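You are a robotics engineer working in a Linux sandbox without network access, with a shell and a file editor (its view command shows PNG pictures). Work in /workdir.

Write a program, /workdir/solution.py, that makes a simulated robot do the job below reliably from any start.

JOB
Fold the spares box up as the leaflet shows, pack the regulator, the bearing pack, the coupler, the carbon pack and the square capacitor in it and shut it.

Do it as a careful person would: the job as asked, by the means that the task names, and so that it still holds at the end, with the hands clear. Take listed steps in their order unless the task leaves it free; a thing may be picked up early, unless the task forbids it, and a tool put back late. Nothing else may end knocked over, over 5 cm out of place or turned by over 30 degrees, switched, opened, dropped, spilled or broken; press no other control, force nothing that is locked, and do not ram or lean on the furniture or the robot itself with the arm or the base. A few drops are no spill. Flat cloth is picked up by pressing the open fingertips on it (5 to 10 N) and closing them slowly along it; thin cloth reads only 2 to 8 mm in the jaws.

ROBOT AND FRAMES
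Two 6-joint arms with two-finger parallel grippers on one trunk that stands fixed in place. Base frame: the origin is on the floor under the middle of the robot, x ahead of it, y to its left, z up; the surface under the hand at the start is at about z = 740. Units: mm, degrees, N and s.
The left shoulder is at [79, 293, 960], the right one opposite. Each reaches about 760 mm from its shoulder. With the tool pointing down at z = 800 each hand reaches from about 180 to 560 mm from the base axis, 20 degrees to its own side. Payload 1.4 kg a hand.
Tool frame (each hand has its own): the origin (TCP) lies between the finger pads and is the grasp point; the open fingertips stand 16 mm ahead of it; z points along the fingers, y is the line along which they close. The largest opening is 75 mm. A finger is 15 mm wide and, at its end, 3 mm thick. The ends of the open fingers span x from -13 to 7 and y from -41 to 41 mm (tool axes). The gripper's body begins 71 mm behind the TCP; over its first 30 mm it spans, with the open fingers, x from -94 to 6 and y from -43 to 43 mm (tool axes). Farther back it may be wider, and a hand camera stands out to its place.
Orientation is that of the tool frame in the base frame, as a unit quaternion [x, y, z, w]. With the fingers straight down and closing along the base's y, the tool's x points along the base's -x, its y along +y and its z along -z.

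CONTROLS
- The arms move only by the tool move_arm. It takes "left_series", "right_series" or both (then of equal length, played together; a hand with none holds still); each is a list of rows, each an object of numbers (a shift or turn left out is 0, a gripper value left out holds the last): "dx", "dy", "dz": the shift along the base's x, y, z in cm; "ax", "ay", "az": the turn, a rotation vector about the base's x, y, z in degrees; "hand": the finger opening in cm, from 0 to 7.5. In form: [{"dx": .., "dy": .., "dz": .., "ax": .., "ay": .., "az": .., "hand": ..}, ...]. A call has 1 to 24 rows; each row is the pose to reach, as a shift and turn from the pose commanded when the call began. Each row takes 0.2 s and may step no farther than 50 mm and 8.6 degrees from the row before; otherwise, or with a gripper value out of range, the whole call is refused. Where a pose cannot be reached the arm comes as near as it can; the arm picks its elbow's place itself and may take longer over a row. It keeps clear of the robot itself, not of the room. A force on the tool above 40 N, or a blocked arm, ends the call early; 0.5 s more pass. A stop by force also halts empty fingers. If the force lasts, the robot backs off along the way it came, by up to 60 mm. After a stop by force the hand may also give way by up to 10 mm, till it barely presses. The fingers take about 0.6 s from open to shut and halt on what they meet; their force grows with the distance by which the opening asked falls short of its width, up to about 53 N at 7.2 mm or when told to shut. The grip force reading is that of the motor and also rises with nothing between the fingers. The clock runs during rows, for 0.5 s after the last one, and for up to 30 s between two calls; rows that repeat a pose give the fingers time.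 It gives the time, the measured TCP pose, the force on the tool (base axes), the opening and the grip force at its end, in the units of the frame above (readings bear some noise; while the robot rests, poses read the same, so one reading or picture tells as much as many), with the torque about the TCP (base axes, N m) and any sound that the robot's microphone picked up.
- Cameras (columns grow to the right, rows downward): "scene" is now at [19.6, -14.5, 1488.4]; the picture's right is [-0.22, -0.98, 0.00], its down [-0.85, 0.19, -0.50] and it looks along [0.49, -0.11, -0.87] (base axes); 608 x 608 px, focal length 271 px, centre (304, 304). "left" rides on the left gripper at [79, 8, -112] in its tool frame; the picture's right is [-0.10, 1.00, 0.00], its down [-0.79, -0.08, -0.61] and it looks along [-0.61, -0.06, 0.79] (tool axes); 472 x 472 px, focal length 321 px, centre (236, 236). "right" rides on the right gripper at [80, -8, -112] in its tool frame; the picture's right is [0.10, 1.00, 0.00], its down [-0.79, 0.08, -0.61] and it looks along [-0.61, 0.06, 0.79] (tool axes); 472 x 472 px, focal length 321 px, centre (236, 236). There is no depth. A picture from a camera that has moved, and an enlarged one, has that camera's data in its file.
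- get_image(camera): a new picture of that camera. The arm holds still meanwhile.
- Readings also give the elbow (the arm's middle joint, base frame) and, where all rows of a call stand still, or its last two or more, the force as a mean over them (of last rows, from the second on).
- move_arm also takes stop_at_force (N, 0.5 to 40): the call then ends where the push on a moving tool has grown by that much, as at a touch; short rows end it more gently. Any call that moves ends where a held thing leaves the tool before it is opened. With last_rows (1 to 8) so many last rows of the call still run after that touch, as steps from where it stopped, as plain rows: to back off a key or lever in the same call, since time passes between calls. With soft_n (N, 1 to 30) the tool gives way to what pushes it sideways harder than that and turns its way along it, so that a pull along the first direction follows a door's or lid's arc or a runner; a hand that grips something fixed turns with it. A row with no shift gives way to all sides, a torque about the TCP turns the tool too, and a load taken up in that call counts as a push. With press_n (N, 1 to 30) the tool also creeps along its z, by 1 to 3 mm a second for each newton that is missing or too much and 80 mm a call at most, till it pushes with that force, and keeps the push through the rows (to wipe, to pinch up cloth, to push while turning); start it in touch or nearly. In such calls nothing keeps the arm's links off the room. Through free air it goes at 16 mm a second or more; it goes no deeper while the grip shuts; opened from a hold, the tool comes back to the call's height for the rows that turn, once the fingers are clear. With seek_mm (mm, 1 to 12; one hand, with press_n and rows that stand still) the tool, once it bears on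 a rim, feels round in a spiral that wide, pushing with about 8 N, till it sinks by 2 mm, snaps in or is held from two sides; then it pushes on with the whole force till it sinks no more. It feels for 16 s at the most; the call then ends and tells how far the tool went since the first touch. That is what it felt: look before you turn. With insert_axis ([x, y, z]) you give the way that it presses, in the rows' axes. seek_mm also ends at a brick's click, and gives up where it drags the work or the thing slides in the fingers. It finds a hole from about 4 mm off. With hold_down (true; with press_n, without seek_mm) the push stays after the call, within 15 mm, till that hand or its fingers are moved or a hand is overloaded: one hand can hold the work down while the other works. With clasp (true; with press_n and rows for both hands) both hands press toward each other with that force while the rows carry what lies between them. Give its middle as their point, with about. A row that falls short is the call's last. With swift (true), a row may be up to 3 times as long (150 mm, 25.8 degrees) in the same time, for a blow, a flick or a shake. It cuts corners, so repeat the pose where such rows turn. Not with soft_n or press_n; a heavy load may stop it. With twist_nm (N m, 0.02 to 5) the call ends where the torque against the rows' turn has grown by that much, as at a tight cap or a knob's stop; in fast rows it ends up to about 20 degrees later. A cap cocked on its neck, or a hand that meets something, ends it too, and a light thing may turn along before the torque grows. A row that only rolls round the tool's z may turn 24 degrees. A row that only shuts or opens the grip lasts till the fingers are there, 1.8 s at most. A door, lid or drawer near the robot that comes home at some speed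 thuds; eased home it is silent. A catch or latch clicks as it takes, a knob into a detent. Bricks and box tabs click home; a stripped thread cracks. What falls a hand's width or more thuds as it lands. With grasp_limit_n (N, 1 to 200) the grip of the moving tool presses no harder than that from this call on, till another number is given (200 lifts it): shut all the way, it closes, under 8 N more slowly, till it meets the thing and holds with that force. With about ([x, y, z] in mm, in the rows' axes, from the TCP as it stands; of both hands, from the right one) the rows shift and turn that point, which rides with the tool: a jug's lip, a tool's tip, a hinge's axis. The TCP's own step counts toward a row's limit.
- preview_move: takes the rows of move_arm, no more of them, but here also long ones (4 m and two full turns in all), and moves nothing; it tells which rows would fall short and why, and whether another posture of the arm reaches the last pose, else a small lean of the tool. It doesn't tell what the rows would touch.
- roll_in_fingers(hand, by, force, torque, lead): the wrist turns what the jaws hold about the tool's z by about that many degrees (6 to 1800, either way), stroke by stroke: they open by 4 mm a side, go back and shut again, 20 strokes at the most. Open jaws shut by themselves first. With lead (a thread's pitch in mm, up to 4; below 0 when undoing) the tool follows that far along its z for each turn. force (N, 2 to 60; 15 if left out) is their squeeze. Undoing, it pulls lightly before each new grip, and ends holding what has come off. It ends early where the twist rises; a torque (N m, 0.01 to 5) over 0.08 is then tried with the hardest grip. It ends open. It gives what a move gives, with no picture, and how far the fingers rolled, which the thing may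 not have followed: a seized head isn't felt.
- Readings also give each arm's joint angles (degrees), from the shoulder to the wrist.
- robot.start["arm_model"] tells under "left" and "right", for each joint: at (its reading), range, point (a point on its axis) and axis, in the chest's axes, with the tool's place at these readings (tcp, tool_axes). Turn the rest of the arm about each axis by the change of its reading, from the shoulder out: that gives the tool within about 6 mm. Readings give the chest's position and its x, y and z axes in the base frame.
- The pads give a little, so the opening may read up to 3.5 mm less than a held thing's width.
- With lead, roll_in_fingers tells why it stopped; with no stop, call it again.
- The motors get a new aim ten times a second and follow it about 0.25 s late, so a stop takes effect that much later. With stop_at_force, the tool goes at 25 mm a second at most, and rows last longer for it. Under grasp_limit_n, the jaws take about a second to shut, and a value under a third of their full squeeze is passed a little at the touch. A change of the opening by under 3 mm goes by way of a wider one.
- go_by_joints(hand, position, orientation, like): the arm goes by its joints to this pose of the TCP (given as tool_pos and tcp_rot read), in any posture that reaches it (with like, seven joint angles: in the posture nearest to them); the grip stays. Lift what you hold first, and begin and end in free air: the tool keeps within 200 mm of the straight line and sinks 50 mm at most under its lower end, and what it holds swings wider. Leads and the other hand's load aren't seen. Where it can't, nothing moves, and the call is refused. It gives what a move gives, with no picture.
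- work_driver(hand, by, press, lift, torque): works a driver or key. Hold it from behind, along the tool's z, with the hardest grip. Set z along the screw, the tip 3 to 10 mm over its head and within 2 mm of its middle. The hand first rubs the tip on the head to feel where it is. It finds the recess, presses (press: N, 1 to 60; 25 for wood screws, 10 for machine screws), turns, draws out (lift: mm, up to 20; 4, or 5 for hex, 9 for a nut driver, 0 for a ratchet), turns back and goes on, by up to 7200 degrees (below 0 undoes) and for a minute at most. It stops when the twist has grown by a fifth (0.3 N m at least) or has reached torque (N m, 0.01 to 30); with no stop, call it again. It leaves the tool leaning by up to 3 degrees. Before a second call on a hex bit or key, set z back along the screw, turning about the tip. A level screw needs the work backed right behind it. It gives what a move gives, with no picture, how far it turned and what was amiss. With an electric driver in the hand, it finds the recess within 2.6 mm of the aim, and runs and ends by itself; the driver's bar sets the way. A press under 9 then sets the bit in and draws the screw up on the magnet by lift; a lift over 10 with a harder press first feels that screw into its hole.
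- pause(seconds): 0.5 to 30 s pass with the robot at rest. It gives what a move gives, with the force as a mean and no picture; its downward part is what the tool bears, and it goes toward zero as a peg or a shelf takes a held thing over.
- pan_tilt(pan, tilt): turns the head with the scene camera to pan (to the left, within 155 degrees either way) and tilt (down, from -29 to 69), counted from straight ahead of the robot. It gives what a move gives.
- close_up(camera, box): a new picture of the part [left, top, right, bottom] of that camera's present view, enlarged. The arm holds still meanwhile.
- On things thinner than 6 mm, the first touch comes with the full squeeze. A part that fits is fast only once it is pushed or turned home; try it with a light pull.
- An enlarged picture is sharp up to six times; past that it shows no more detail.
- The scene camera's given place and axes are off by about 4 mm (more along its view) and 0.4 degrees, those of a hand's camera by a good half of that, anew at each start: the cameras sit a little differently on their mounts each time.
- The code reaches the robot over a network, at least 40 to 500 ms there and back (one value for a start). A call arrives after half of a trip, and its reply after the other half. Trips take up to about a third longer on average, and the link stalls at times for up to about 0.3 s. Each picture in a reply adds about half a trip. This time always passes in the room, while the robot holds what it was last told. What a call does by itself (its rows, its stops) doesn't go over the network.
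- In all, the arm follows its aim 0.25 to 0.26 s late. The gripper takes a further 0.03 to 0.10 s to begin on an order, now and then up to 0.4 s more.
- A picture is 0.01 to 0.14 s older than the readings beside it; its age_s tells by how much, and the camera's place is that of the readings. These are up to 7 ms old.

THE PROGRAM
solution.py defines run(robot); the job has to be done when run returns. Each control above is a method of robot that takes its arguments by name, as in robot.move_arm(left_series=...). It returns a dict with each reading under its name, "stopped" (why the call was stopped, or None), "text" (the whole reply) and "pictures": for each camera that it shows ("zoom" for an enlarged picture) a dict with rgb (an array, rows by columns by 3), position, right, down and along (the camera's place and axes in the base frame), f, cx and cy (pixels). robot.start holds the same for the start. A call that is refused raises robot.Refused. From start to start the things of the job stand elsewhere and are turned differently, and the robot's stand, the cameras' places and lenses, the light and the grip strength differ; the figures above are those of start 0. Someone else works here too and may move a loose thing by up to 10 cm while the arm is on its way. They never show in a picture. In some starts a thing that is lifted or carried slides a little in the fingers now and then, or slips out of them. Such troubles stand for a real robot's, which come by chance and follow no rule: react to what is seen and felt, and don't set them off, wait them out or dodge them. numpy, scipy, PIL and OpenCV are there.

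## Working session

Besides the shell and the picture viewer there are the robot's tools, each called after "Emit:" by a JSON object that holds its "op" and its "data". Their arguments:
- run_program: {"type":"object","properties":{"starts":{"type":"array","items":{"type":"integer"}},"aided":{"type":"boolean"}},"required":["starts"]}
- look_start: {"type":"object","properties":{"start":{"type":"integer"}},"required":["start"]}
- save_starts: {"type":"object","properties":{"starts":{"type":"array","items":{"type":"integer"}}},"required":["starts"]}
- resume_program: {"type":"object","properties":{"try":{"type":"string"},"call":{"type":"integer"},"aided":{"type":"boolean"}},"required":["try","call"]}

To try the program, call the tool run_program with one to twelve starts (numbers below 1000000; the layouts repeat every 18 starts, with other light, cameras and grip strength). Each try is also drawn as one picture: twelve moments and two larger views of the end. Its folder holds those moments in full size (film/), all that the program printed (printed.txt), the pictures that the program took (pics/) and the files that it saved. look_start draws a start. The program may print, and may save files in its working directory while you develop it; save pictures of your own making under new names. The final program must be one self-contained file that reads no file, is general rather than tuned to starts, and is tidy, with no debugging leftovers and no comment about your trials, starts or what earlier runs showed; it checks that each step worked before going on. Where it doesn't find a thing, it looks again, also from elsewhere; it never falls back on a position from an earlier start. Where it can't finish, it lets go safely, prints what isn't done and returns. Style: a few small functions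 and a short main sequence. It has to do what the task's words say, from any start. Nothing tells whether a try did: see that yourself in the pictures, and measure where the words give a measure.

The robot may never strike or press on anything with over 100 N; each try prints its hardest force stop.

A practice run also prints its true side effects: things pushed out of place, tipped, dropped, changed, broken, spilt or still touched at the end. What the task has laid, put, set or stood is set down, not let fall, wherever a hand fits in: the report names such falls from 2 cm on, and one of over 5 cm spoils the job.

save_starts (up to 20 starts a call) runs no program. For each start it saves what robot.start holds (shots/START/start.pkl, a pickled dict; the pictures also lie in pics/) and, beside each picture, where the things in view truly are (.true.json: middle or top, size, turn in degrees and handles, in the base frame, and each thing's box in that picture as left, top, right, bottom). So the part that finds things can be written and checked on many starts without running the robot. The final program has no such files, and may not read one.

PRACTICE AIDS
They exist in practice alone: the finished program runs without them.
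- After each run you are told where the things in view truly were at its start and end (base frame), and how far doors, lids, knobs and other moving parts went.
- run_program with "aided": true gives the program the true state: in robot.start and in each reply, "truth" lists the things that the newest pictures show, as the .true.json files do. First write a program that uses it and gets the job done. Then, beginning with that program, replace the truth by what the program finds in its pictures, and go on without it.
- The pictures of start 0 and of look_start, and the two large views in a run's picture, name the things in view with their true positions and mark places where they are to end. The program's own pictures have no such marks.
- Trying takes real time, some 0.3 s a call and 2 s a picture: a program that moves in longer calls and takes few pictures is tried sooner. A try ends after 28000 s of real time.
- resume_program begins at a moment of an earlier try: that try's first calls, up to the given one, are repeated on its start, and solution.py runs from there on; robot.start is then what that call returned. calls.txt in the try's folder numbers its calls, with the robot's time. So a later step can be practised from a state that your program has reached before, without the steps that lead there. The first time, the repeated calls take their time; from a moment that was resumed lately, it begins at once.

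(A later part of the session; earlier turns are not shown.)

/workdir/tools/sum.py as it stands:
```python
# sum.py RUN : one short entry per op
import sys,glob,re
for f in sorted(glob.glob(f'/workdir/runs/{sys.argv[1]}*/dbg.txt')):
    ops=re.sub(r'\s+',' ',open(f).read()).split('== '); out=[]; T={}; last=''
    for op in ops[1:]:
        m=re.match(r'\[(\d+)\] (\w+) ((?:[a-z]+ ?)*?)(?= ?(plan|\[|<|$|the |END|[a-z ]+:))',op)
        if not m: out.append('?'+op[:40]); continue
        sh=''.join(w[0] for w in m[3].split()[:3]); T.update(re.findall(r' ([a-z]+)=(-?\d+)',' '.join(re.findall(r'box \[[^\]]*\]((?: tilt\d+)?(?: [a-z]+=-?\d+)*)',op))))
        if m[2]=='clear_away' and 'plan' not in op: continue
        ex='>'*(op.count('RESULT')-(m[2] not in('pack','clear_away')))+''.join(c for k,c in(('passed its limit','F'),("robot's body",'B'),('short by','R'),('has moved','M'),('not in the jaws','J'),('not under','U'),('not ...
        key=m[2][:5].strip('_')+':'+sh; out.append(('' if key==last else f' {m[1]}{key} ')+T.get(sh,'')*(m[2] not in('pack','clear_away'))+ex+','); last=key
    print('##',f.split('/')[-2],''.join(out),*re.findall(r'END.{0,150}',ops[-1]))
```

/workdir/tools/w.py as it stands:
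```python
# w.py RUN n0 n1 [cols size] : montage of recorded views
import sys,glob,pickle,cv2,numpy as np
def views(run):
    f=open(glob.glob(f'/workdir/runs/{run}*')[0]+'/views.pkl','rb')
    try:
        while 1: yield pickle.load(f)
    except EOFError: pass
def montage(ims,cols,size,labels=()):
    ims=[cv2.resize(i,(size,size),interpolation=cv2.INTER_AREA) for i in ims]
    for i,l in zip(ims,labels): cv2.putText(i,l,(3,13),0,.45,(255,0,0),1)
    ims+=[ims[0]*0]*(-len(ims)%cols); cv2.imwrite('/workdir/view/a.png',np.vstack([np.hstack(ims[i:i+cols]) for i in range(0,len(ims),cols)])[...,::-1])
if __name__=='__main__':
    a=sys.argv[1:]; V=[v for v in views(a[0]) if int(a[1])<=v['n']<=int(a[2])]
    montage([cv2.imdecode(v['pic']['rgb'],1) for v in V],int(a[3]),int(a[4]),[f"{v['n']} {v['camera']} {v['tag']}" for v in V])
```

Emit:
{"op": "run_program", "data": {"starts": [18,19,20,21,23,30], "aided": true}}

```text
start 18: the program ran to its end; ended at 2117 s after 874 calls; force stops 1, the hardest at 40 N; side effects: none; picture: runs/086_start18/film.png
truly, at the start (base frame, mm): spares box middle [326.0, -203.0, 741.0], turned 117.0 degrees; regulator middle [687.0, -154.0, 756.0], turned 138.0 degrees; spares box inside top [325.0, -204.0, 743.0], turned 117.0 degrees; bearing pack middle [620.0, 15.0, 749.0], turned 155.0 degrees; coupler middle [550.0, 172.0, 750.0], turned -149.0 degrees; carbon pack middle [649.0, 89.0, 750.0], turned 154.0 degrees; square capacitor middle [391.0, 28.0, 757.0], turned -9.0 degrees; spares box right side middle [275.0, -99.0, 741.0], turned to 0.0 degrees (shut 90.0, open 0.0); spares box right front ear middle [371.0, -51.0, 741.0], turned to -0.0 degrees (shut 90.0, open 0.0); spares box front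 wall middle [421.0, -156.0, 741.0], turned to -0.0 degrees (shut 90.0, open 0.0); spares box right back ear middle [181.0, -146.0, 741.0], turned to 0.0 degrees (shut 90.0, open 0.0); spares box wall top middle [445.0, -143.0, 741.0], turned to -0.0 degrees (shut 90.0, open 0.0); spares box back wall middle [232.0, -250.0, 741.0], turned to -0.0 degrees (shut 90.0, open 0.0); spares box inner wall middle [469.0, -131.0, 741.0], turned to 0.0 degrees (shut 90.0, open 0.0); spares box left side middle [378.0, -306.0, 741.0], turned to 0.0 degrees (shut 90.0, open 0.0); spares box left front ear middle [474.0, -258.0, 741.0], turned to -0.0 degrees (shut 90.0, open 0.0)
truly, at the end (base frame, mm): spares box middle [407.0, -190.0, 741.0], turned 7.0 degrees; yellow pole coil middle [137.0, -580.0, 755.0], turned -140.0 degrees; red pole coil middle [199.0, -643.0, 755.0], turned -144.0 degrees; blue pole coil middle [82.0, -635.0, 755.0], turned -129.0 degrees; spares box wall top middle [416.0, -268.0, 790.0], turned to 81.9 degrees (shut 90.0, open 0.0); leaflet middle [545.0, -468.0, 873.0], turned -117.0 degrees; red pole coil middle [144.0, -698.0, 755.0], turned -127.0 degrees; yellow pole coil middle [261.0, -705.0, 755.0], turned -135.0 degrees; spares box front wall middle [417.0, -271.0, 766.0], turned to 89.5 degrees (shut 90.0, open 0.0); spares box left side middle [316.0, -201.0, 766.0], turned to 89.5 degrees (shut 90.0, open 0.0); spares box inner wall middle [416.0, -264.0, 767.0], turned to 97.1 degrees (shut 90.0, open 0.0); spares box left lid wing middle [320.0, -197.0, 768.0], turned to 89.7 degrees (shut 90.0, open 0.0); spares box lid flap middle [415.0, -260.0, 763.0], turned to 87.1 degrees (shut 90.0, open 0.0)
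truly, parts that move: spares box right side turns from 90 (shut) to 0 (open) degrees: 0 at the start, 0 to 138.5 on the way, 89 at the end; spares box right front ear turns from 90 (shut) to 0 (open) degrees: -0 at the start, -8.3 to 158.1 on the way, 89.6 at the end; spares box front wall turns from 90 (shut) to 0 (open) degrees: -0 at the start, -0.1 to 91.2 on the way, 89.5 at the end; spares box right back ear turns from 90 (shut) to 0 (open) degrees: 0 at the start, -8.2 to 153.3 on the way, 89.5 at the end; spares box wall top turns from 90 (shut) to 0 (open) degrees: -0 at the start, -0.1 to 109.9 on the way, 81.9 at the end; spares box back wall turns from 90 (shut) to 0 (open) degrees: -0 at the start, -1.7 to 90.5 on the way, 89.4 at the end; spares box inner wall turns from 90 (shut) to 0 (open) degrees: 0 at the start, -0.1 to 108 on the way, 97.1 at the end; spares box left side turns from 90 (shut) to 0 (open) degrees: 0 at the start, 0 to 139.6 on the way, 89.5 at the end
DONE cpu 228

start 19: the program ran to its end; ended at 2059 s after 830 calls; force stops 0; side effects: none; picture: runs/086_start19/film.png
truly, at the start (base frame, mm): spares box middle [404.0, 148.0, 741.0], turned -156.0 degrees; regulator middle [249.0, 387.0, 756.0], turned 84.0 degrees; spares box inside top [404.0, 147.0, 743.0], turned -156.0 degrees; bearing pack middle [390.0, 407.0, 749.0], turned 67.0 degrees; coupler middle [367.0, 589.0, 750.0], turned -158.0 degrees; carbon pack middle [457.0, 584.0, 750.0], turned -24.0 degrees; square capacitor middle [427.0, 492.0, 757.0], turned -147.0 degrees; spares box right back ear middle [342.0, 5.0, 741.0], turned to 0.0 degrees (shut 90.0, open 0.0); spares box right side middle [298.0, 101.0, 741.0], turned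 to 0.0 degrees (shut 90.0, open 0.0); spares box right lid wing middle [393.0, -86.0, 741.0], turned to 0.0 degrees (shut 90.0, open 0.0); spares box back wall middle [447.0, 52.0, 741.0], turned to -0.0 degrees (shut 90.0, open 0.0); spares box right front ear middle [254.0, 199.0, 741.0], turned to -0.0 degrees (shut 90.0, open 0.0); spares box inner wall middle [338.0, 294.0, 741.0], turned to 0.0 degrees (shut 90.0, open 0.0); spares box wall top middle [349.0, 270.0, 741.0], turned to -0.0 degrees (shut 90.0, open 0.0); spares box lid middle [488.0, -40.0, 741.0], turned to 0.0 degrees (shut 90.0, open 0.0); spares box front wall middle [360.0, 245.0, 741.0], turned to -0.0 degrees (shut 90.0, open 0.0)
truly, at the end (base frame, mm): spares box middle [318.0, 47.0, 741.0], turned -165.0 degrees; regulator middle [372.0, 22.0, 759.0], turned -78.0 degrees; spares box inside top [318.0, 46.0, 743.0], turned -165.0 degrees; bearing pack middle [352.0, 94.0, 752.0], turned -76.0 degrees; coupler middle [309.0, 42.0, 753.0], turned 87.0 degrees; carbon pack middle [429.0, 616.0, 750.0], turned 10.0 degrees; square capacitor middle [427.0, 492.0, 757.0], turned -147.0 degrees; spares box lid flap middle [387.0, -209.0, 841.0], turned to 68.0 degrees (shut 90.0, open 0.0); spares box right lid wing middle [285.0, -160.0, 810.0], turned to 94.8 degrees (shut 90.0, open 0.0); spares box lid middle [369.0, -142.0, 791.0], turned to -1.4 degrees (shut 90.0, open 0.0); spares box left lid wing middle [450.0, -115.0, 810.0], turned to 95.7 degrees (shut 90.0, open 0.0); spares box right back ear middle [276.0, -43.0, 765.0], turned to 94.1 degrees (shut 90.0, open 0.0); yellow pole coil middle [507.0, -264.0, 755.0], turned -95.0 degrees; blue pole coil middle [507.0, -342.0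, 755.0], turned -84.0 degrees; spares box back wall middle [345.0, -53.0, 752.0], turned to 24.5 degrees (shut 90.0, open 0.0)
truly, parts that move: spares box right back ear turns from 90 (shut) to 0 (open) degrees: 0 at the start, -20 to 170 on the way, 94.1 at the end; spares box right side turns from 90 (shut) to 0 (open) degrees: 0 at the start, 0 to 143.3 on the way, 90.7 at the end; spares box right lid wing turns from 90 (shut) to 0 (open) degrees: 0 at the start, 0 to 159.1 on the way, 94.8 at the end; spares box back wall turns from 90 (shut) to 0 (open) degrees: -0 at the start, -1.4 to 69 on the way, 24.5 at the end; spares box right front ear turns from 90 (shut) to 0 (open) degrees: -0 at the start, -20 to 155.3 on the way, 89.6 at the end; spares box inner wall turns from 90 (shut) to 0 (open) degrees: 0 at the start, -0.1 to 108 on the way, 96.5 at the end; spares box wall top turns from 90 (shut) to 0 (open) degrees: -0 at the start, -0.1 to 109.7 on the way, 82.6 at the end; spares box lid turns from 90 (shut) to 0 (open) degrees: 0 at the start, -2.7 to 1.8 on the way, -1.4 at the end
END Trouble('the carbon pack is not to be seen') [('pack_parts', 1847), ('handle', 1792), ('locate', 957)] cpu 170

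start 20: the program ran to its end; ended at 2078 s after 796 calls; force stops 0; side effects: none; picture: runs/086_start20/film.png
truly, at the start (base frame, mm): spares box middle [343.0, -84.0, 741.0], turned 141.0 degrees; regulator middle [463.0, 138.0, 756.0], turned 114.0 degrees; spares box inside top [342.0, -85.0, 743.0], turned 141.0 degrees; bearing pack middle [611.0, -112.0, 749.0], turned -46.0 degrees; coupler middle [500.0, -18.0, 753.0], turned 96.0 degrees; carbon pack middle [565.0, 58.0, 750.0], turned 173.0 degrees; square capacitor middle [655.0, -41.0, 757.0], turned -104.0 degrees; spares box right front ear middle [321.0, 72.0, 741.0], turned to -0.0 degrees (shut 90.0, open 0.0); spares box wall top middle [427.0, 20.0, 741.0], turned to 0.0 degrees (shut 90.0, open 0.0); spares box right side middle [253.0, -11.0, 741.0], turned to -0.0 degrees (shut 90.0, open 0.0); spares box inner wall middle [444.0, 41.0, 741.0], turned to 0.0 degrees (shut 90.0, open 0.0); spares box front wall middle [410.0, -1.0, 741.0], turned to -0.0 degrees (shut 90.0, open 0.0); spares box back wall middle [277.0, -166.0, 741.0], turned to -0.0 degrees (shut 90.0, open 0.0); spares box left back ear middle [368.0, -238.0, 741.0], turned to 0.0 degrees (shut 90.0, open 0.0); spares box right back ear middle [188.0, -94.0, 741.0], turned to 0.0 degrees (shut 90.0, open 0.0); spares box lid middle [214.0, -245.0, 741.0], turned to 0.0 degrees (shut 90.0, open 0.0)
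truly, at the end (base frame, mm): spares box middle [343.0, -119.0, 741.0], turned 5.0 degrees; regulator middle [463.0, 138.0, 756.0], turned 114.0 degrees; spares box inside top [343.0, -118.0, 743.0], turned 5.0 degrees; bearing pack middle [674.0, -128.0, 749.0], turned 15.0 degrees; coupler middle [633.0, -183.0, 750.0], turned 102.0 degrees; carbon pack middle [565.0, 58.0, 750.0], turned 173.0 degrees; square capacitor middle [655.0, -41.0, 757.0], turned -104.0 degrees; spares box lid flap middle [322.0, 146.0, 841.0], turned to 67.3 degrees (shut 90.0, open 0.0); spares box left lid wing middle [244.0, 65.0, 809.0], turned to 98.3 degrees (shut 90.0, open 0.0); spares box lid middle [327.0, 76.0, 791.0], turned to -1.4 degrees (shut 90.0, open 0.0); spares box right lid wing middle [413.0, 79.0, 809.0], turned to 93.5 degrees (shut 90.0, open 0.0); yellow pole coil middle [66.0, -580.0, 755.0], turned -140.0 degrees; red pole coil middle [128.0, -643.0, 755.0], turned -144.0 degrees; leaflet middle [528.0, -445.0, 873.0], turned -121.0 degrees; spares box wall top middle [350.0, -197.0, 790.0], turned to 80.8 degrees (shut 90.0, open 0.0); yellow pole coil middle [191.0, -705.0, 755.0], turned -135.0 degrees
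truly, parts that move: spares box right front ear turns from 90 (shut) to 0 (open) degrees: -0 at the start, -8.1 to 161.7 on the way, 89.6 at the end; spares box wall top turns from 90 (shut) to 0 (open) degrees: 0 at the start, -0.1 to 103.7 on the way, 80.8 at the end; spares box right side turns from 90 (shut) to 0 (open) degrees: -0 at the start, -0 to 138.5 on the way, 89.8 at the end; spares box inner wall turns from 90 (shut) to 0 (open) degrees: 0 at the start, 0 to 110.3 on the way, 98.2 at the end; spares box front wall turns from 90 (shut) to 0 (open) degrees: -0 at the start, -0.1 to 91.4 on the way, 89.5 at the end; spares box back wall turns from 90 (shut) to 0 (open) degrees: -0 at the start, -1.6 to 67.5 on the way, 24.4 at the end; spares box left back ear turns from 90 (shut) to 0 (open) degrees: 0 at the start, -4.7 to 157 on the way, 87.3 at the end; spares box right back ear turns from 90 (shut) to 0 (open) degrees: 0 at the start, -8.1 to 154 on the way, 85.4 at the end
END Trouble('the regulator could not be moved') [('run', 1936), ('pack_parts', 1847), ('handle', 1793)] cpu 187

start 21: the program ran to its end; ended at 1705 s after 688 calls; force stops 1, the hardest at 40 N; side effects: spares box front is still touched; spares box roll is still touched; spares box inner is still touched; picture: runs/086_start21/film.png
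truly, at the start (base frame, mm): spares box middle [325.0, -72.0, 741.0], turned 146.0 degrees; regulator middle [578.0, -85.0, 756.0], turned 69.0 degrees; spares box inside top [324.0, -74.0, 743.0], turned 146.0 degrees; bearing pack middle [466.0, 173.0, 749.0], turned 76.0 degrees; coupler middle [389.0, 74.0, 753.0], turned 165.0 degrees; carbon pack middle [714.0, -15.0, 750.0], turned -122.0 degrees; square capacitor middle [571.0, 58.0, 757.0], turned -144.0 degrees; spares box back wall middle [265.0, -159.0, 741.0], turned to -0.0 degrees (shut 90.0, open 0.0); spares box right front ear middle [290.0, 82.0, 741.0], turned to -0.0 degrees (shut 90.0, open 0.0); spares box left back ear middle [360.0, -224.0, 741.0], turned to 0.0 degrees (shut 90.0, open 0.0); spares box inner wall middle [415.0, 60.0, 741.0], turned to 0.0 degrees (shut 90.0, open 0.0); spares box lid middle [208.0, -242.0, 741.0], turned to 0.0 degrees (shut 90.0, open 0.0); spares box left side middle [420.0, -138.0, 741.0], turned to -0.0 degrees (shut 90.0, open 0.0); spares box wall top middle [400.0, 38.0, 741.0], turned to 0.0 degrees (shut 90.0, open 0.0); spares box left lid wing middle [293.0, -305.0, 741.0], turned to 0.0 degrees (shut 90.0, open 0.0); spares box front wall middle [384.0, 15.0, 741.0], turned to -0.0 degrees (shut 90.0, open 0.0)
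truly, at the end (base frame, mm): spares box middle [345.0, 271.0, 1046.0], turned 180.0 degrees; regulator middle [598.0, -159.0, 756.0], turned 89.0 degrees; spares box inside top [345.0, 269.0, 1046.0], turned 180.0 degrees; coupler middle [634.0, -82.0, 750.0], turned 92.0 degrees; carbon pack middle [714.0, -15.0, 750.0], turned -122.0 degrees; square capacitor middle [675.0, -199.0, 757.0], turned 171.0 degrees; spares box inner wall middle [268.0, 302.0, 1129.0], turned to 116.1 degrees (shut 90.0, open 0.0); spares box front wall middle [283.0, 321.0, 1113.0], turned to 28.4 degrees (shut 90.0, open 0.0); spares box wall top middle [264.0, 324.0, 1133.0], turned to 0.0 degrees (shut 90.0, open 0.0); spares box right front ear middle [243.0, 296.0, 1062.0], turned to 87.1 degrees (shut 90.0, open 0.0); spares box left front ear middle [336.0, 296.0, 1154.0], turned to 80.5 degrees (shut 90.0, open 0.0); spares box right side middle [267.0, 252.0, 993.0], turned to 86.4 degrees (shut 90.0, open 0.0); spares box left side middle [405.0, 252.0, 1121.0], turned to 80.8 degrees (shut 90.0, open 0.0); spares box right back ear middle [330.0, 206.0, 965.0], turned to 90.4 degrees (shut 90.0, open 0.0); spares box left back ear middle [429.0, 203.0, 1057.0], turned to 86.9 degrees (shut 90.0, open 0.0); spares box back wall middle [404.0, 211.0, 983.0], turned to -0.0 degrees (shut 90.0, open 0.0)
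truly, parts that move: spares box back wall turns from 90 (shut) to 0 (open) degrees: -0 at the start, -1.7 to 0.2 on the way, -0 at the end; spares box right front ear turns from 90 (shut) to 0 (open) degrees: -0 at the start, -26.9 to 168.7 on the way, 87.1 at the end; spares box left back ear turns from 90 (shut) to 0 (open) degrees: 0 at the start, -2 to 156.1 on the way, 86.9 at the end; spares box inner wall turns from 90 (shut) to 0 (open) degrees: 0 at the start, 0 to 121.6 on the way, 116.1 at the end; spares box lid turns from 90 (shut) to 0 (open) degrees: 0 at the start, -0.2 to 0.1 on the way, -0 at the end; spares box left side turns from 90 (shut) to 0 (open) degrees: -0 at the start, -0 to 135.4 on the way, 80.8 at the end; spares box wall top turns from 90 (shut) to 0 (open) degrees: 0 at the start, -0.1 to 102.4 on the way, 0 at the end; spares box left lid wing turns from 90 (shut) to 0 (open) degrees: 0 at the start, 0 to 0.2 on the way, 0.2 at the end
END Trouble('the box is not to be seen') [('fold_front', 1829), ('fold', 1773), ('review', 753)] cpu 141

start 23: the program ran to its end; ended at 1986 s after 834 calls; force stops 2, the hardest at 43 N; side effects: none; picture: runs/086_start23/film.png
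truly, at the start (base frame, mm): spares box middle [293.0, -178.0, 741.0], turned 105.0 degrees; regulator middle [404.0, 62.0, 756.0], turned 53.0 degrees; spares box inside top [291.0, -178.0, 743.0], turned 105.0 degrees; bearing pack middle [528.0, -106.0, 749.0], turned 90.0 degrees; coupler middle [483.0, 199.0, 750.0], turned -28.0 degrees; carbon pack middle [524.0, 20.0, 750.0], turned -108.0 degrees; square capacitor middle [629.0, 114.0, 757.0], turned 180.0 degrees; spares box front wall middle [395.0, -151.0, 741.0], turned to -0.0 degrees (shut 90.0, open 0.0); spares box wall top middle [422.0, -144.0, 741.0], turned to -0.0 degrees (shut 90.0, open 0.0); spares box inner wall middle [448.0, -137.0, 741.0], turned to 0.0 degrees (shut 90.0, open 0.0); spares box left front ear middle [426.0, -263.0, 741.0], turned to -0.0 degrees (shut 90.0, open 0.0); spares box left side middle [322.0, -290.0, 741.0], turned to 0.0 degrees (shut 90.0, open 0.0); spares box right front ear middle [368.0, -39.0, 741.0], turned to -0.0 degrees (shut 90.0, open 0.0); spares box right side middle [264.0, -66.0, 741.0], turned to 0.0 degrees (shut 90.0, open 0.0); spares box back wall middle [191.0, -205.0, 741.0], turned to -0.0 degrees (shut 90.0, open 0.0); spares box left back ear middle [220.0, -316.0, 741.0], turned to 0.0 degrees (shut 90.0, open 0.0)
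truly, at the end (base frame, mm): spares box middle [425.0, 49.0, 741.0], turned 164.0 degrees; regulator middle [463.0, 11.0, 759.0], turned -113.0 degrees; spares box inside top [424.0, 47.0, 743.0], turned 164.0 degrees; bearing pack middle [476.0, 56.0, 752.0], turned 162.0 degrees; coupler middle [416.0, 45.0, 753.0], turned 14.0 degrees; carbon pack middle [393.0, 91.0, 753.0], turned 162.0 degrees; square capacitor middle [367.0, 24.0, 760.0], turned 74.0 degrees; yellow pole coil middle [101.0, -545.0, 755.0], turned -140.0 degrees; red pole coil middle [164.0, -607.0, 755.0], turned -144.0 degrees; spares box wall top middle [446.0, 124.0, 790.0], turned to 83.4 degrees (shut 90.0, open 0.0); spares box right side middle [337.0, 74.0, 766.0], turned to 89.7 degrees (shut 90.0, open 0.0); blue pole coil middle [46.0, -600.0, 755.0], turned -129.0 degrees; yellow pole coil middle [226.0, -669.0, 755.0], turned -135.0 degrees; spares box front wall middle [447.0, 127.0, 766.0], turned to 89.4 degrees (shut 90.0, open 0.0); spares box inner wall middle [445.0, 120.0, 767.0], turned to 95.7 degrees (shut 90.0, open 0.0); red pole coil middle [108.0, -662.0, 755.0], turned -127.0 degrees
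truly, parts that move: spares box front wall turns from 90 (shut) to 0 (open) degrees: -0 at the start, -0.1 to 91.2 on the way, 89.4 at the end; spares box wall top turns from 90 (shut) to 0 (open) degrees: -0 at the start, -0 to 112.1 on the way, 83.4 at the end; spares box inner wall turns from 90 (shut) to 0 (open) degrees: 0 at the start, 0 to 100.7 on the way, 95.7 at the end; spares box left front ear turns from 90 (shut) to 0 (open) degrees: -0 at the start, -2.5 to 147.1 on the way, 89.6 at the end; spares box left side turns from 90 (shut) to 0 (open) degrees: 0 at the start, 0 to 135.6 on the way, 88.8 at the end; spares box right front ear turns from 90 (shut) to 0 (open) degrees: -0 at the start, -7.9 to 159.6 on the way, 89.6 at the end; spares box right side turns from 90 (shut) to 0 (open) degrees: 0 at the start, 0 to 138.3 on the way, 89.7 at the end; spares box back wall turns from 90 (shut) to 0 (open) degrees: -0 at the start, -1.4 to 90.6 on the way, 63.7 at the end
END Trouble('the lid does not stay folded') [('run', 1936), ('shut_lid', 1853), ('fold', 1766)] cpu 235

start 30: the program ran to its end; ended at 2277 s after 1029 calls; force stops 2, the hardest at 40 N; side effects: none; picture: runs/086_start30/film.png
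truly, at the start (base frame, mm): spares box middle [421.0, -156.0, 741.0], turned 153.0 degrees; regulator middle [669.0, -109.0, 756.0], turned -48.0 degrees; spares box inside top [420.0, -157.0, 743.0], turned 153.0 degrees; bearing pack middle [592.0, 174.0, 749.0], turned 11.0 degrees; coupler middle [712.0, -66.0, 750.0], turned 134.0 degrees; carbon pack middle [556.0, 54.0, 750.0], turned 9.0 degrees; square capacitor middle [629.0, 18.0, 757.0], turned -178.0 degrees; spares box right side middle [318.0, -103.0, 741.0], turned to 0.0 degrees (shut 90.0, open 0.0); spares box right back ear middle [270.0, -197.0, 741.0], turned to 0.0 degrees (shut 90.0, open 0.0); spares box right front ear middle [367.0, -7.0, 741.0], turned to -0.0 degrees (shut 90.0, open 0.0); spares box back wall middle [373.0, -250.0, 741.0], turned to -0.0 degrees (shut 90.0, open 0.0); spares box front wall middle [469.0, -62.0, 741.0], turned to -0.0 degrees (shut 90.0, open 0.0); spares box right lid wing middle [232.0, -294.0, 741.0], turned to 0.0 degrees (shut 90.0, open 0.0); spares box wall top middle [482.0, -37.0, 741.0], turned to -0.0 degrees (shut 90.0, open 0.0); spares box inner wall middle [494.0, -13.0, 741.0], turned to 0.0 degrees (shut 90.0, open 0.0); spares box lid middle [327.0, -339.0, 741.0], turned to 0.0 degrees (shut 90.0, open 0.0)
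truly, at the end (base frame, mm): spares box middle [534.0, 27.0, 741.0], turned -175.0 degrees; regulator middle [580.0, -15.0, 759.0], turned 96.0 degrees; spares box inside top [534.0, 26.0, 743.0], turned -175.0 degrees; bearing pack middle [570.0, 65.0, 752.0], turned 6.0 degrees; coupler middle [523.0, 22.0, 753.0], turned 138.0 degrees; carbon pack middle [481.0, 64.0, 753.0], turned -86.0 degrees; square capacitor middle [480.0, -16.0, 760.0], turned 101.0 degrees; yellow pole coil middle [208.0, -580.0, 755.0], turned -140.0 degrees; blue pole coil middle [152.0, -635.0, 755.0], turned -129.0 degrees; red pole coil middle [270.0, -643.0, 755.0], turned -144.0 degrees; red pole coil middle [214.0, -698.0, 755.0], turned -127.0 degrees
truly, parts that move: spares box right side turns from 90 (shut) to 0 (open) degrees: 0 at the start, 0 to 148.5 on the way, 91.1 at the end; spares box right back ear turns from 90 (shut) to 0 (open) degrees: 0 at the start, -35.1 to 164.8 on the way, 90.3 at the end; spares box right front ear turns from 90 (shut) to 0 (open) degrees: -0 at the start, -35.2 to 154.8 on the way, 89.6 at the end; spares box back wall turns from 90 (shut) to 0 (open) degrees: -0 at the start, -1.6 to 90.5 on the way, 45.4 at the end; spares box front wall turns from 90 (shut) to 0 (open) degrees: -0 at the start, -0.1 to 91 on the way, 89.5 at the end; spares box right lid wing turns from 90 (shut) to 0 (open) degrees: 0 at the start, 0 to 161.9 on the way, 96.6 at the end; spares box wall top turns from 90 (shut) to 0 (open) degrees: -0 at the start, -0.1 to 104.3 on the way, 81.2 at the end; spares box inner wall turns from 90 (shut) to 0 (open) degrees: 0 at the start, -0.1 to 110.9 on the way, 97.9 at the end
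END Trouble('the lid does not stay folded') [('run', 1936), ('shut_lid', 1853), ('fold', 1766)] cpu 220
```

```bash
cd /workdir; python3 tools/sum.py 086 | cut -c1-900; for s in 18 23 30; do echo "#### $s"; awk '/^== .* shut/{p=1} p' runs/086_start$s/dbg.txt | sed -E 's/ g[0-9]+ / /; s/box \[[^]]*\]//; s/ +/ /g' | cut -c1-130 | head -36; done
```

```text
## 086_start18  41clear:sc , 53raise:ls 24,46,80,83, 136raise:rs 18,39,62,80,81, 242push:lfe 87>, 267push:lbe 85, 281push:rfe 89>, 305push:rbe 86>>~, 337bow:fw 26>, 362snap:wt 64, 390raise:fw 42~, 417roll:wt 81~cc, 465bow:bw 27>, 486grab:lf 44, 510grab:llw 44>, 550grab:rlw 44>>, 597squee:rlw 92, 617squee:llw 90, 637squee:lf 70>>>, 683pack:r >~,>~, 713pack:bp >~, 729pack:c >~, 745pack:cp >~,>~, 776pack:sc >>~, 793shut:l 13>F~,92>~,
## 086_start19  45raise:rs 20,40,60,81,85, 157raise:ls 26>,42,60,82, 252push:lfe 85, 268push:rbe 96, 284push:lbe 86, 301push:rfe 87>, 325bow:fw 29, 338snap:wt 64>, 379raise:fw 28,38, 435roll:wt 80~cc,82~, 526bow:bw 28, 539grab:rlw 45, 565grab:lf 44, 590grab:llw 44>, 627squee:rlw 95>, 659squee:llw 87>~,98~, 711squee:lf 68>, 741pack:r >, 758pack:bp >, 775pack:c >,>, 806pack:cp >J,>J, END Trouble('the carbon pack is not to be seen') [('pack_parts', 1847), ('handle', 1792), ('locate', 957)] 
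## 086_start20  42clear:c , 56clear:bp , 70raise:ls 24,33,41,49,82, 174raise:rs 21>,26,53,82, 277push:lbe 89, 291push:rfe 91, 305push:lfe 91, 320push:rbe 87>>, 352bow:fw 27>>, 384snap:wt 60>, 423raise:fw 45, 454roll:wt 78, 504bow:bw 28>>cc, 535grab:lf 45, 556grab:llw 45>>, 600grab:rlw 45>>, 644squee:rlw 94, 664squee:llw 90>,98, 714squee:lf 67>>>, 762pack:r >U,>,>,>,>,>, END Trouble('the regulator could not be moved') [('run', 1936), ('pack_parts', 1847), ('handle', 1793)] 
## 086_start21  41clear:c , 54clear:r M,, 88raise:ls 20,40,42,72,80, 198raise:rs 21>,34,48,79,87, 324push:rfe 95, 341push:lfe 88, 357push:lbe 88>, 381push:rbe -10, 381clear:c , 395clear:sc F, 413clear:cp >>~, 441bow:fw 27, 454snap:wt 59>>, 501raise:fw 48, 530roll:wt 56>~,49~,15~, END Trouble('the box is not to be seen') [('fold_front', 1829), ('fold', 1773), ('review', 753)] 
## 086_start23  42clear:bp , 55clear:r , 69clear:cp , 82raise:ls 23,44,80, 146raise:rs 19,39,65,82, 232push:lfe 83>, 259push:lbe 84, 275push:rfe 89, 290push:rbe 93>>>, 332bow:fw 24>, 352snap:wt 65, 382raise:fw 22,39, 438roll:wt 80cc, 492bow:bw 24, 505grab:lf 45, 530grab:rlw 45>~, 565grab:llw 44>~, 599squee:rlw 92>, 629squee:llw 92, 651squee:lf 71, 671pack:r >, 688pack:bp >, 705pack:c >, 722pack:cp >, 739pack:sc >,>>, 771shut:l 27F~,22W~,26F~, END Trouble('the lid does not stay folded') [('run', 1936), ('shut_lid', 1853), ('fold', 1766)] 
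## 086_start30  42clear:cp , 55raise:rs 20F,40,63,81,88~, 171raise:ls 17>~,32~,53~,80~, 268push:lbe 88~, 284push:rfe 86~, 301push:rbe 92>~, 324push:lfe 84>, 348bow:fw 27>, 369snap:wt 60, 394raise:fw 38, 419roll:wt 61K~,79~, 516bow:bw 25cc, 531grab:lf 42, 559grab:rlw 45>, 599grab:llw 43>, 638squee:rlw 91>,97, 690squee:llw 77,98, 730squee:lf 67>, 760pack:r >,>, 792pack:bp >J,>, 822pack:c >F,>,>, 867pack:cp >, 885pack:sc >,>>, 916shut:l 4>~,24>~,21>W~, END Trouble('the lid does not stay folded') [('run', 1936), ('shut_lid', 1853), ('fold', 1766)] 
#### 18
== [793] shut lid <796 k0.9 lf70>77 rlw92>85> [803] RESULT rs=89
 plan l4 al=40 fl=0 sk=-30 | r20 al=0 fl=180 sk=0 | r20 al=0 fl=180 sk=0 | l17 al=-40 fl=0 sk=0 le=16
[809] lid w0 F[ 6 -2 -4] at[ 38 264 38] dp[-2 0 -1] 
[811] lid w0 F[ 7 -9 0] at[ 38 49 154] dp[-2 2 0] l=21
[812] lid w44 F[ 0 1 -3] at[ -2 -74 48] dp[-2 -7 -5] l=16
[813] lid w0 F[-2 -1 -6] at[ 39 37 108] dp[-1 4 -2] bw=90 l=35
[814] lid w44 F[ 0 -1 4] at[ 0 -131 86] dp[0 0 0] bw=84 l=22 rbe=89 wt=82
[815] lid w0 F[ 6 -9 -3] at[38 24 90] dp[-2 5 -5] bw=81 l=20
[816] lid w44 F[0 0 4] at[ 2 -139 157] dp[2 5 1] lbe=89
<818 k0.1 bw81>22 l20>1[14 57 15]> <820 k0.2 bw58>22 l12>1 lf78>70[ 8 129 1]> lid: the left arm was stopped: stopped in row 24 (le
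<829 k0.2 bw41>22 l13>1 lf81>70[ 4 137 -1]> <830 k0.6 bw41>30 l13>27 lf81>71 rlw85>91> [830] RESULT bw=41 iw=97 lbe=85 l=13 lf=81 

== [830] shut lid <832 k0.9 bw41>31 l13>26 lf81>71> <838 k0.9 bw41>35 l13>20 lf81>71> [838] RESULT 
 plan l16 al=0 fl=0 sk=-15 | r20 al=0 fl=180 sk=0 | r20 al=0 fl=180 sk=0 | l10 al=40 fl=0 sk=0 le=24
<840 k1.0 l13>19 lf81>71> <843 k0.7 l13>19> [844] lid w0 F[ 7 -5 -3] at[ -3 249 77] dp[-3 8 -4] iw=99
[846] lid w0 F[ 8 -14 1] at[ -3 49 149] dp[-3 2 -4] l=23
[847] lid w44 F[ 9 -5 -2] at[ 1 -69 53] dp[ 1 -3 0] iw=97
[848] lid w0 F[-1 0 -6] at[ -1 32 112] dp[-1 0 4] l=43
[849] lid w44 F[0 0 6] at[ 0 -130 86] dp[0 1 0] bw=90
[850] lid w0 F[ 8 -13 -3] at[ 0 21 94] dp[0 2 0] lbe=90 l=58 rlw=87
[851] lid w44 F[0 1 5] at[ 0 -140 157] dp[0 4 0] rbe=90
[859] tuck w72 F[ 2 2 -4] at[ 0 -35 91] dp[ 0 6 -1] bw=89 l=67
[860] tuck w62 F[ 2 3 -5] at[ 1 -20 90] dp[1 8 2] bw=85 l=72 lf=96
[861] tuck w62 F[ 0 1 -6] at[ 1 -20 77] dp[ 1 12 1] bw=86 l=78
[862] tuck w62 F[ 1 0 -4] at[ 1 -22 62] dp[ 1 12 -1] l=85 lf=94
[863] tuck w75 F[-5 -2 -3] at[ 1 -36 58] dp[ 1 4 -3] bw=90 l=84
[864] tuck w75 F[ 3 1 -2] at[ 1 -38 56] dp[ 1 3 -2] l=88 lf=92
[865] tuck w75 F[ 6 3 -13] at[ 1 -38 50] dp[ 1 4 -2] l=92 lf=88
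<874 k1.0 lf87>68 rlw87>51 llw90>107> [874] RESULT 
#### 23
== [771] shut lid plan r15 al=-40 fl=180 sk=15 | l14 al=0 fl=0 sk=-30 | l15 al=-40 fl=0 sk=0 | r18 al=0 fl=180 sk=0 le=16
[777] lid w0 F[ 1 -1 -3] at[-35 265 31] dp[ 5 -1 1] 
[779] lid w0 F[ -9 -11 0] at[-40 48 153] dp[0 1 0] l=20
[780] lid w46 F[ 1 1 -4] at[ 1 -73 53] dp[ 0 -7 -4] iw=98 l=14
[781] lid w0 F[ 1 -1 -6] at[-43 32 112] dp[-3 -1 4] lbe=90 l=33
[782] lid w46 F[-1 -2 5] at[ 1 -130 87] dp[ 1 2 -2] 
[783] lid w0 F[ -8 -12 -6] at[-43 20 102] dp[-3 1 9] l=42
[784] lid w46 F[0 1 6] at[ -3 -139 162] dp[-3 6 3] bw=91
<788 k0.2 [ 8 1 -9]> lid: the right arm was stopped: stopped in row 23 (right hand): the force on the tool passed its limit at 43 
<797 k0.7 l27>14 lf71>51 rlw92>2 llw75>-1> [797] RESULT bw=65 lbe=87 l=27 rbe=93

== [797] shut lid plan r16 al=0 fl=180 sk=0 | l16 al=-60 fl=0 sk=-15 | l16 al=0 fl=0 sk=-15 | r15 al=40 fl=180 sk=0 le=24
<799 k0.9 l27>14 lf71>51 rlw92>2 llw75>-1> <802 k0.2 bw46>65 l22>14 lf71>51 rlw92>2 llw75>-1> lid: the box is not where it was
<808 k0.9 rlw92>2 llw75>-1> [808] RESULT bw=46 iw=96 lbe=85 l=22 wt=83

== [808] shut lid plan r18 al=0 fl=180 sk=0 | l16 al=-60 fl=0 sk=-15 | l16 al=0 fl=0 sk=-15 | r15 al=0 fl=180 sk=-15 le=16
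<810 k0.9 rlw92>2 llw75>-1> <813 k0.7 rlw92>2 llw75>-1> [814] lid w0 F[ 0 -2 -5] at[ 4 223 101] dp[ 4 0 -4] 
[816] lid w0 F[-8 -7 1] at[ 0 38 150] dp[ 0 -9 -1] l=34
[817] lid w45 F[ 1 -1 -3] at[ 62 -64 54] dp[ 2 3 -1] 
[818] lid w0 F[ 1 -3 -10] at[ 1 25 116] dp[ 1 -8 10] l=42
[819] lid w45 F[ 0 -1 5] at[ 60 -127 86] dp[ 0 4 -1] bw=91
[820] lid w0 F[-5 -8 -6] at[ -4 10 105] dp[-4 -9 13] 
[821] lid w45 F[0 2 4] at[ 56 -137 161] dp[-4 7 3] lbe=90
<823 k0.9 rlw92>2 llw75>-1> <825 k0.7 lf91>72 rlw92>2 llw75>-1> lid: the right arm was stopped: stopped in row 19 (right hand): th
<834 k0.6 l26>10 lf72>17 rlw92>2 llw76>-1> [834] RESULT bw=64 lbe=87 llw=76 l=26
END Trouble('the lid does not stay folded') [('run', 1936), ('shut_lid', 1853), ('fold', 1766)]
#### 30
== [916] shut lid [926] RESULT 
 plan r12 al=-40 fl=180 sk=0 | l16 al=-60 fl=0 sk=-15 | l15 al=-40 fl=0 sk=-15 | r17 al=40 fl=180 sk=0 le=16
[932] lid w0 F[ 0 -1 -4] at[-36 266 30] dp[4 0 0] iw=100
[934] lid w0 F[-9 -9 0] at[-39 47 152] dp[ 1 -1 1] l=20
[935] lid w45 F[ 0 1 -4] at[ 61 -69 54] dp[ 1 -3 -1] iw=98 l=13
[936] lid w0 F[ 2 -3 -5] at[-42 38 102] dp[-2 5 -4] bw=90 l=18
[937] lid w45 F[ 0 -2 5] at[ 61 -130 88] dp[0 1 0] bw=77 l=9
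[938] lid w0 F[ -8 -10 -2] at[-41 20 88] dp[-1 1 -4] bw=78 lbe=89
[939] lid w45 F[0 0 4] at[ 58 -137 161] dp[-3 7 3] 
<941 k0.1 bw78>20 l9>2[-35 -63 -19]> <943 k0.1 bw77>20 l9>2[-33 -69 -21]> [947] tuck w72 F[-15 4 2] at[ 41 -33 92] dp[ 1 8 -2] bw=
[948] tuck w62 F[-12 5 0] at[ 44 -11 88] dp[ 4 17 -1] 
[949] tuck w62 F[15 -5 0] at[ 43 -10 75] dp[ 3 22 -1] 
[950] tuck w62 F[13 -4 1] at[ 46 -13 61] dp[ 6 21 -3] 
[951] tuck w75 F[13 -3 1] at[ 45 -39 56] dp[ 5 1 -6] 
[952] tuck w75 F[-13 3 -1] at[ 52 -41 41] dp[ 12 1 -18] bw=18 l=4
[953] tuck w75 F[-11 4 -1] at[ 62 -44 20] dp[ 22 -1 -32] bw=6 lf=80
<961 k0.3 bw8>24 l3>62 lf74>8 rbe91>8 rlw97>58 lbe88>-1 llw77>-4[ -56 -140 1]> <962 k0.9 lbe88>113> [962] RESULT bw=8 lf=74

== [962] shut lid <965 k0.4 lbe88>115> <971 k0.9 lbe88>118> [971] RESULT bw=9
 plan r13 al=0 fl=180 sk=-30 | l16 al=-60 fl=0 sk=-15 | l13 al=0 fl=0 sk=-30 | r15 al=0 fl=180 sk=-15 le=16
<973 k0.9 lbe87>118> <976 k0.9 lbe87>118> [977] lid w0 F[-11 3 -4] at[ 2 285 8] dp[ 2 -2 -1] iw=100
[979] lid w0 F[ 0 -3 -5] at[ 2 46 153] dp[ 2 -2 -1] l=21
[980] lid w45 F[ 9 -3 4] at[ 64 -74 48] dp[ 4 -8 -7] iw=98 l=17
[981] lid w0 F[-2 -2 -6] at[ 0 30 113] dp[ 0 -2 3] l=37
[982] lid w45 F[-1 -1 5] at[ 61 -131 88] dp[0 0 0] bw=90
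[983] lid w0 F[-10 -7 -5] at[ -6 16 106] dp[-6 -4 11] l=42
[984] lid w45 F[-10 4 3] at[ 57 -138 161] dp[-3 6 3] lbe=90
<988 k0.6 lf92>77> [992] tuck w72 F[-11 10 2] at[ 4 -35 93] dp[ 4 6 -3] bw=69 lbe=88 l=24 rbe=90
[993] tuck w64 F[-13 10 1] at[ 2 -12 92] dp[ 2 16 1] bw=63 l=21
[994] tuck w64 F[11 -7 2] at[ 5 -9 79] dp[ 4 23 1] 
[995] tuck w64 F[12 -7 2] at[ 9 -15 60] dp[ 9 19 -6] 
[996] tuck w75 F[11 -7 3] at[ 6 -38 53] dp[ 6 2 -10] 
[997] tuck w75 F[-10 7 0] at[ 26 -52 29] dp[ 26 -10 -31] 
[998] tuck w75 F[-11 8 -4] at[ 29 -52 19] dp[ 29 -9 -35] 
<1008 k0.6 l24>4 rlw97>89 llw77>28> [1008] RESULT bw=58 l=24
```

```bash
cd /workdir; cat > tools/h.py <<'E'
# h.py RUN n0 n1 initials.. : history of crease angles (fresh truth only)
import json,sys,glob
sh=lambda n:''.join(w[0] for w in n.split()[2:]); last={}; seen={}; o=[]
for l in open(glob.glob('/workdir/runs/%s*'%sys.argv[1])[0]+'/log.jsonl'):
    d=json.loads(l)
    if int(sys.argv[2])<=d['n']<=int(sys.argv[3]):
        for t in d.get('truth',[]):
            k=sh(t['name'])
            if 'now' in t and k in sys.argv[4:]:
                if abs(t['now']-last.get(k,-99))>2: o.append(f"{seen.get(k,'')}-{d['n']}:{k}={t['now']:.0f}" if seen.get(k,0)<d['n']-1 else f"{d['n']}:{k}={t['now']:.0f}"); last[k]=t['now']
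                seen[k]=d['n']
print(*o)
E
python3 tools/h.py 086_start23 646 800 llw rlw bw l; python3 tools/h.py 086_start30 724 962 llw rlw; python3 tools/h.py 086_start18 632 874 llw rlw; python3 tools/w.py 086_start23 770 797 5 300
```

```text
-646:llw=155 -646:l=0 -646:bw=22 -646:rlw=92 647:llw=92 664:llw=86 665:llw=78 666:llw=70 668:llw=75 778:l=9 779:l=20 780:l=14 781:l=33 783:l=42 768-784:bw=91 790:bw=73 790:l=24 792:l=27 792:bw=65 795-800:bw=46
-724:llw=152 -724:rlw=97 725:llw=164 727:llw=98 740:llw=87 741:llw=76 742:llw=71 743:llw=63 744:llw=58 745:llw=53 747:llw=77
-632:llw=152 -632:rlw=92 634:llw=90 822:rlw=85
```

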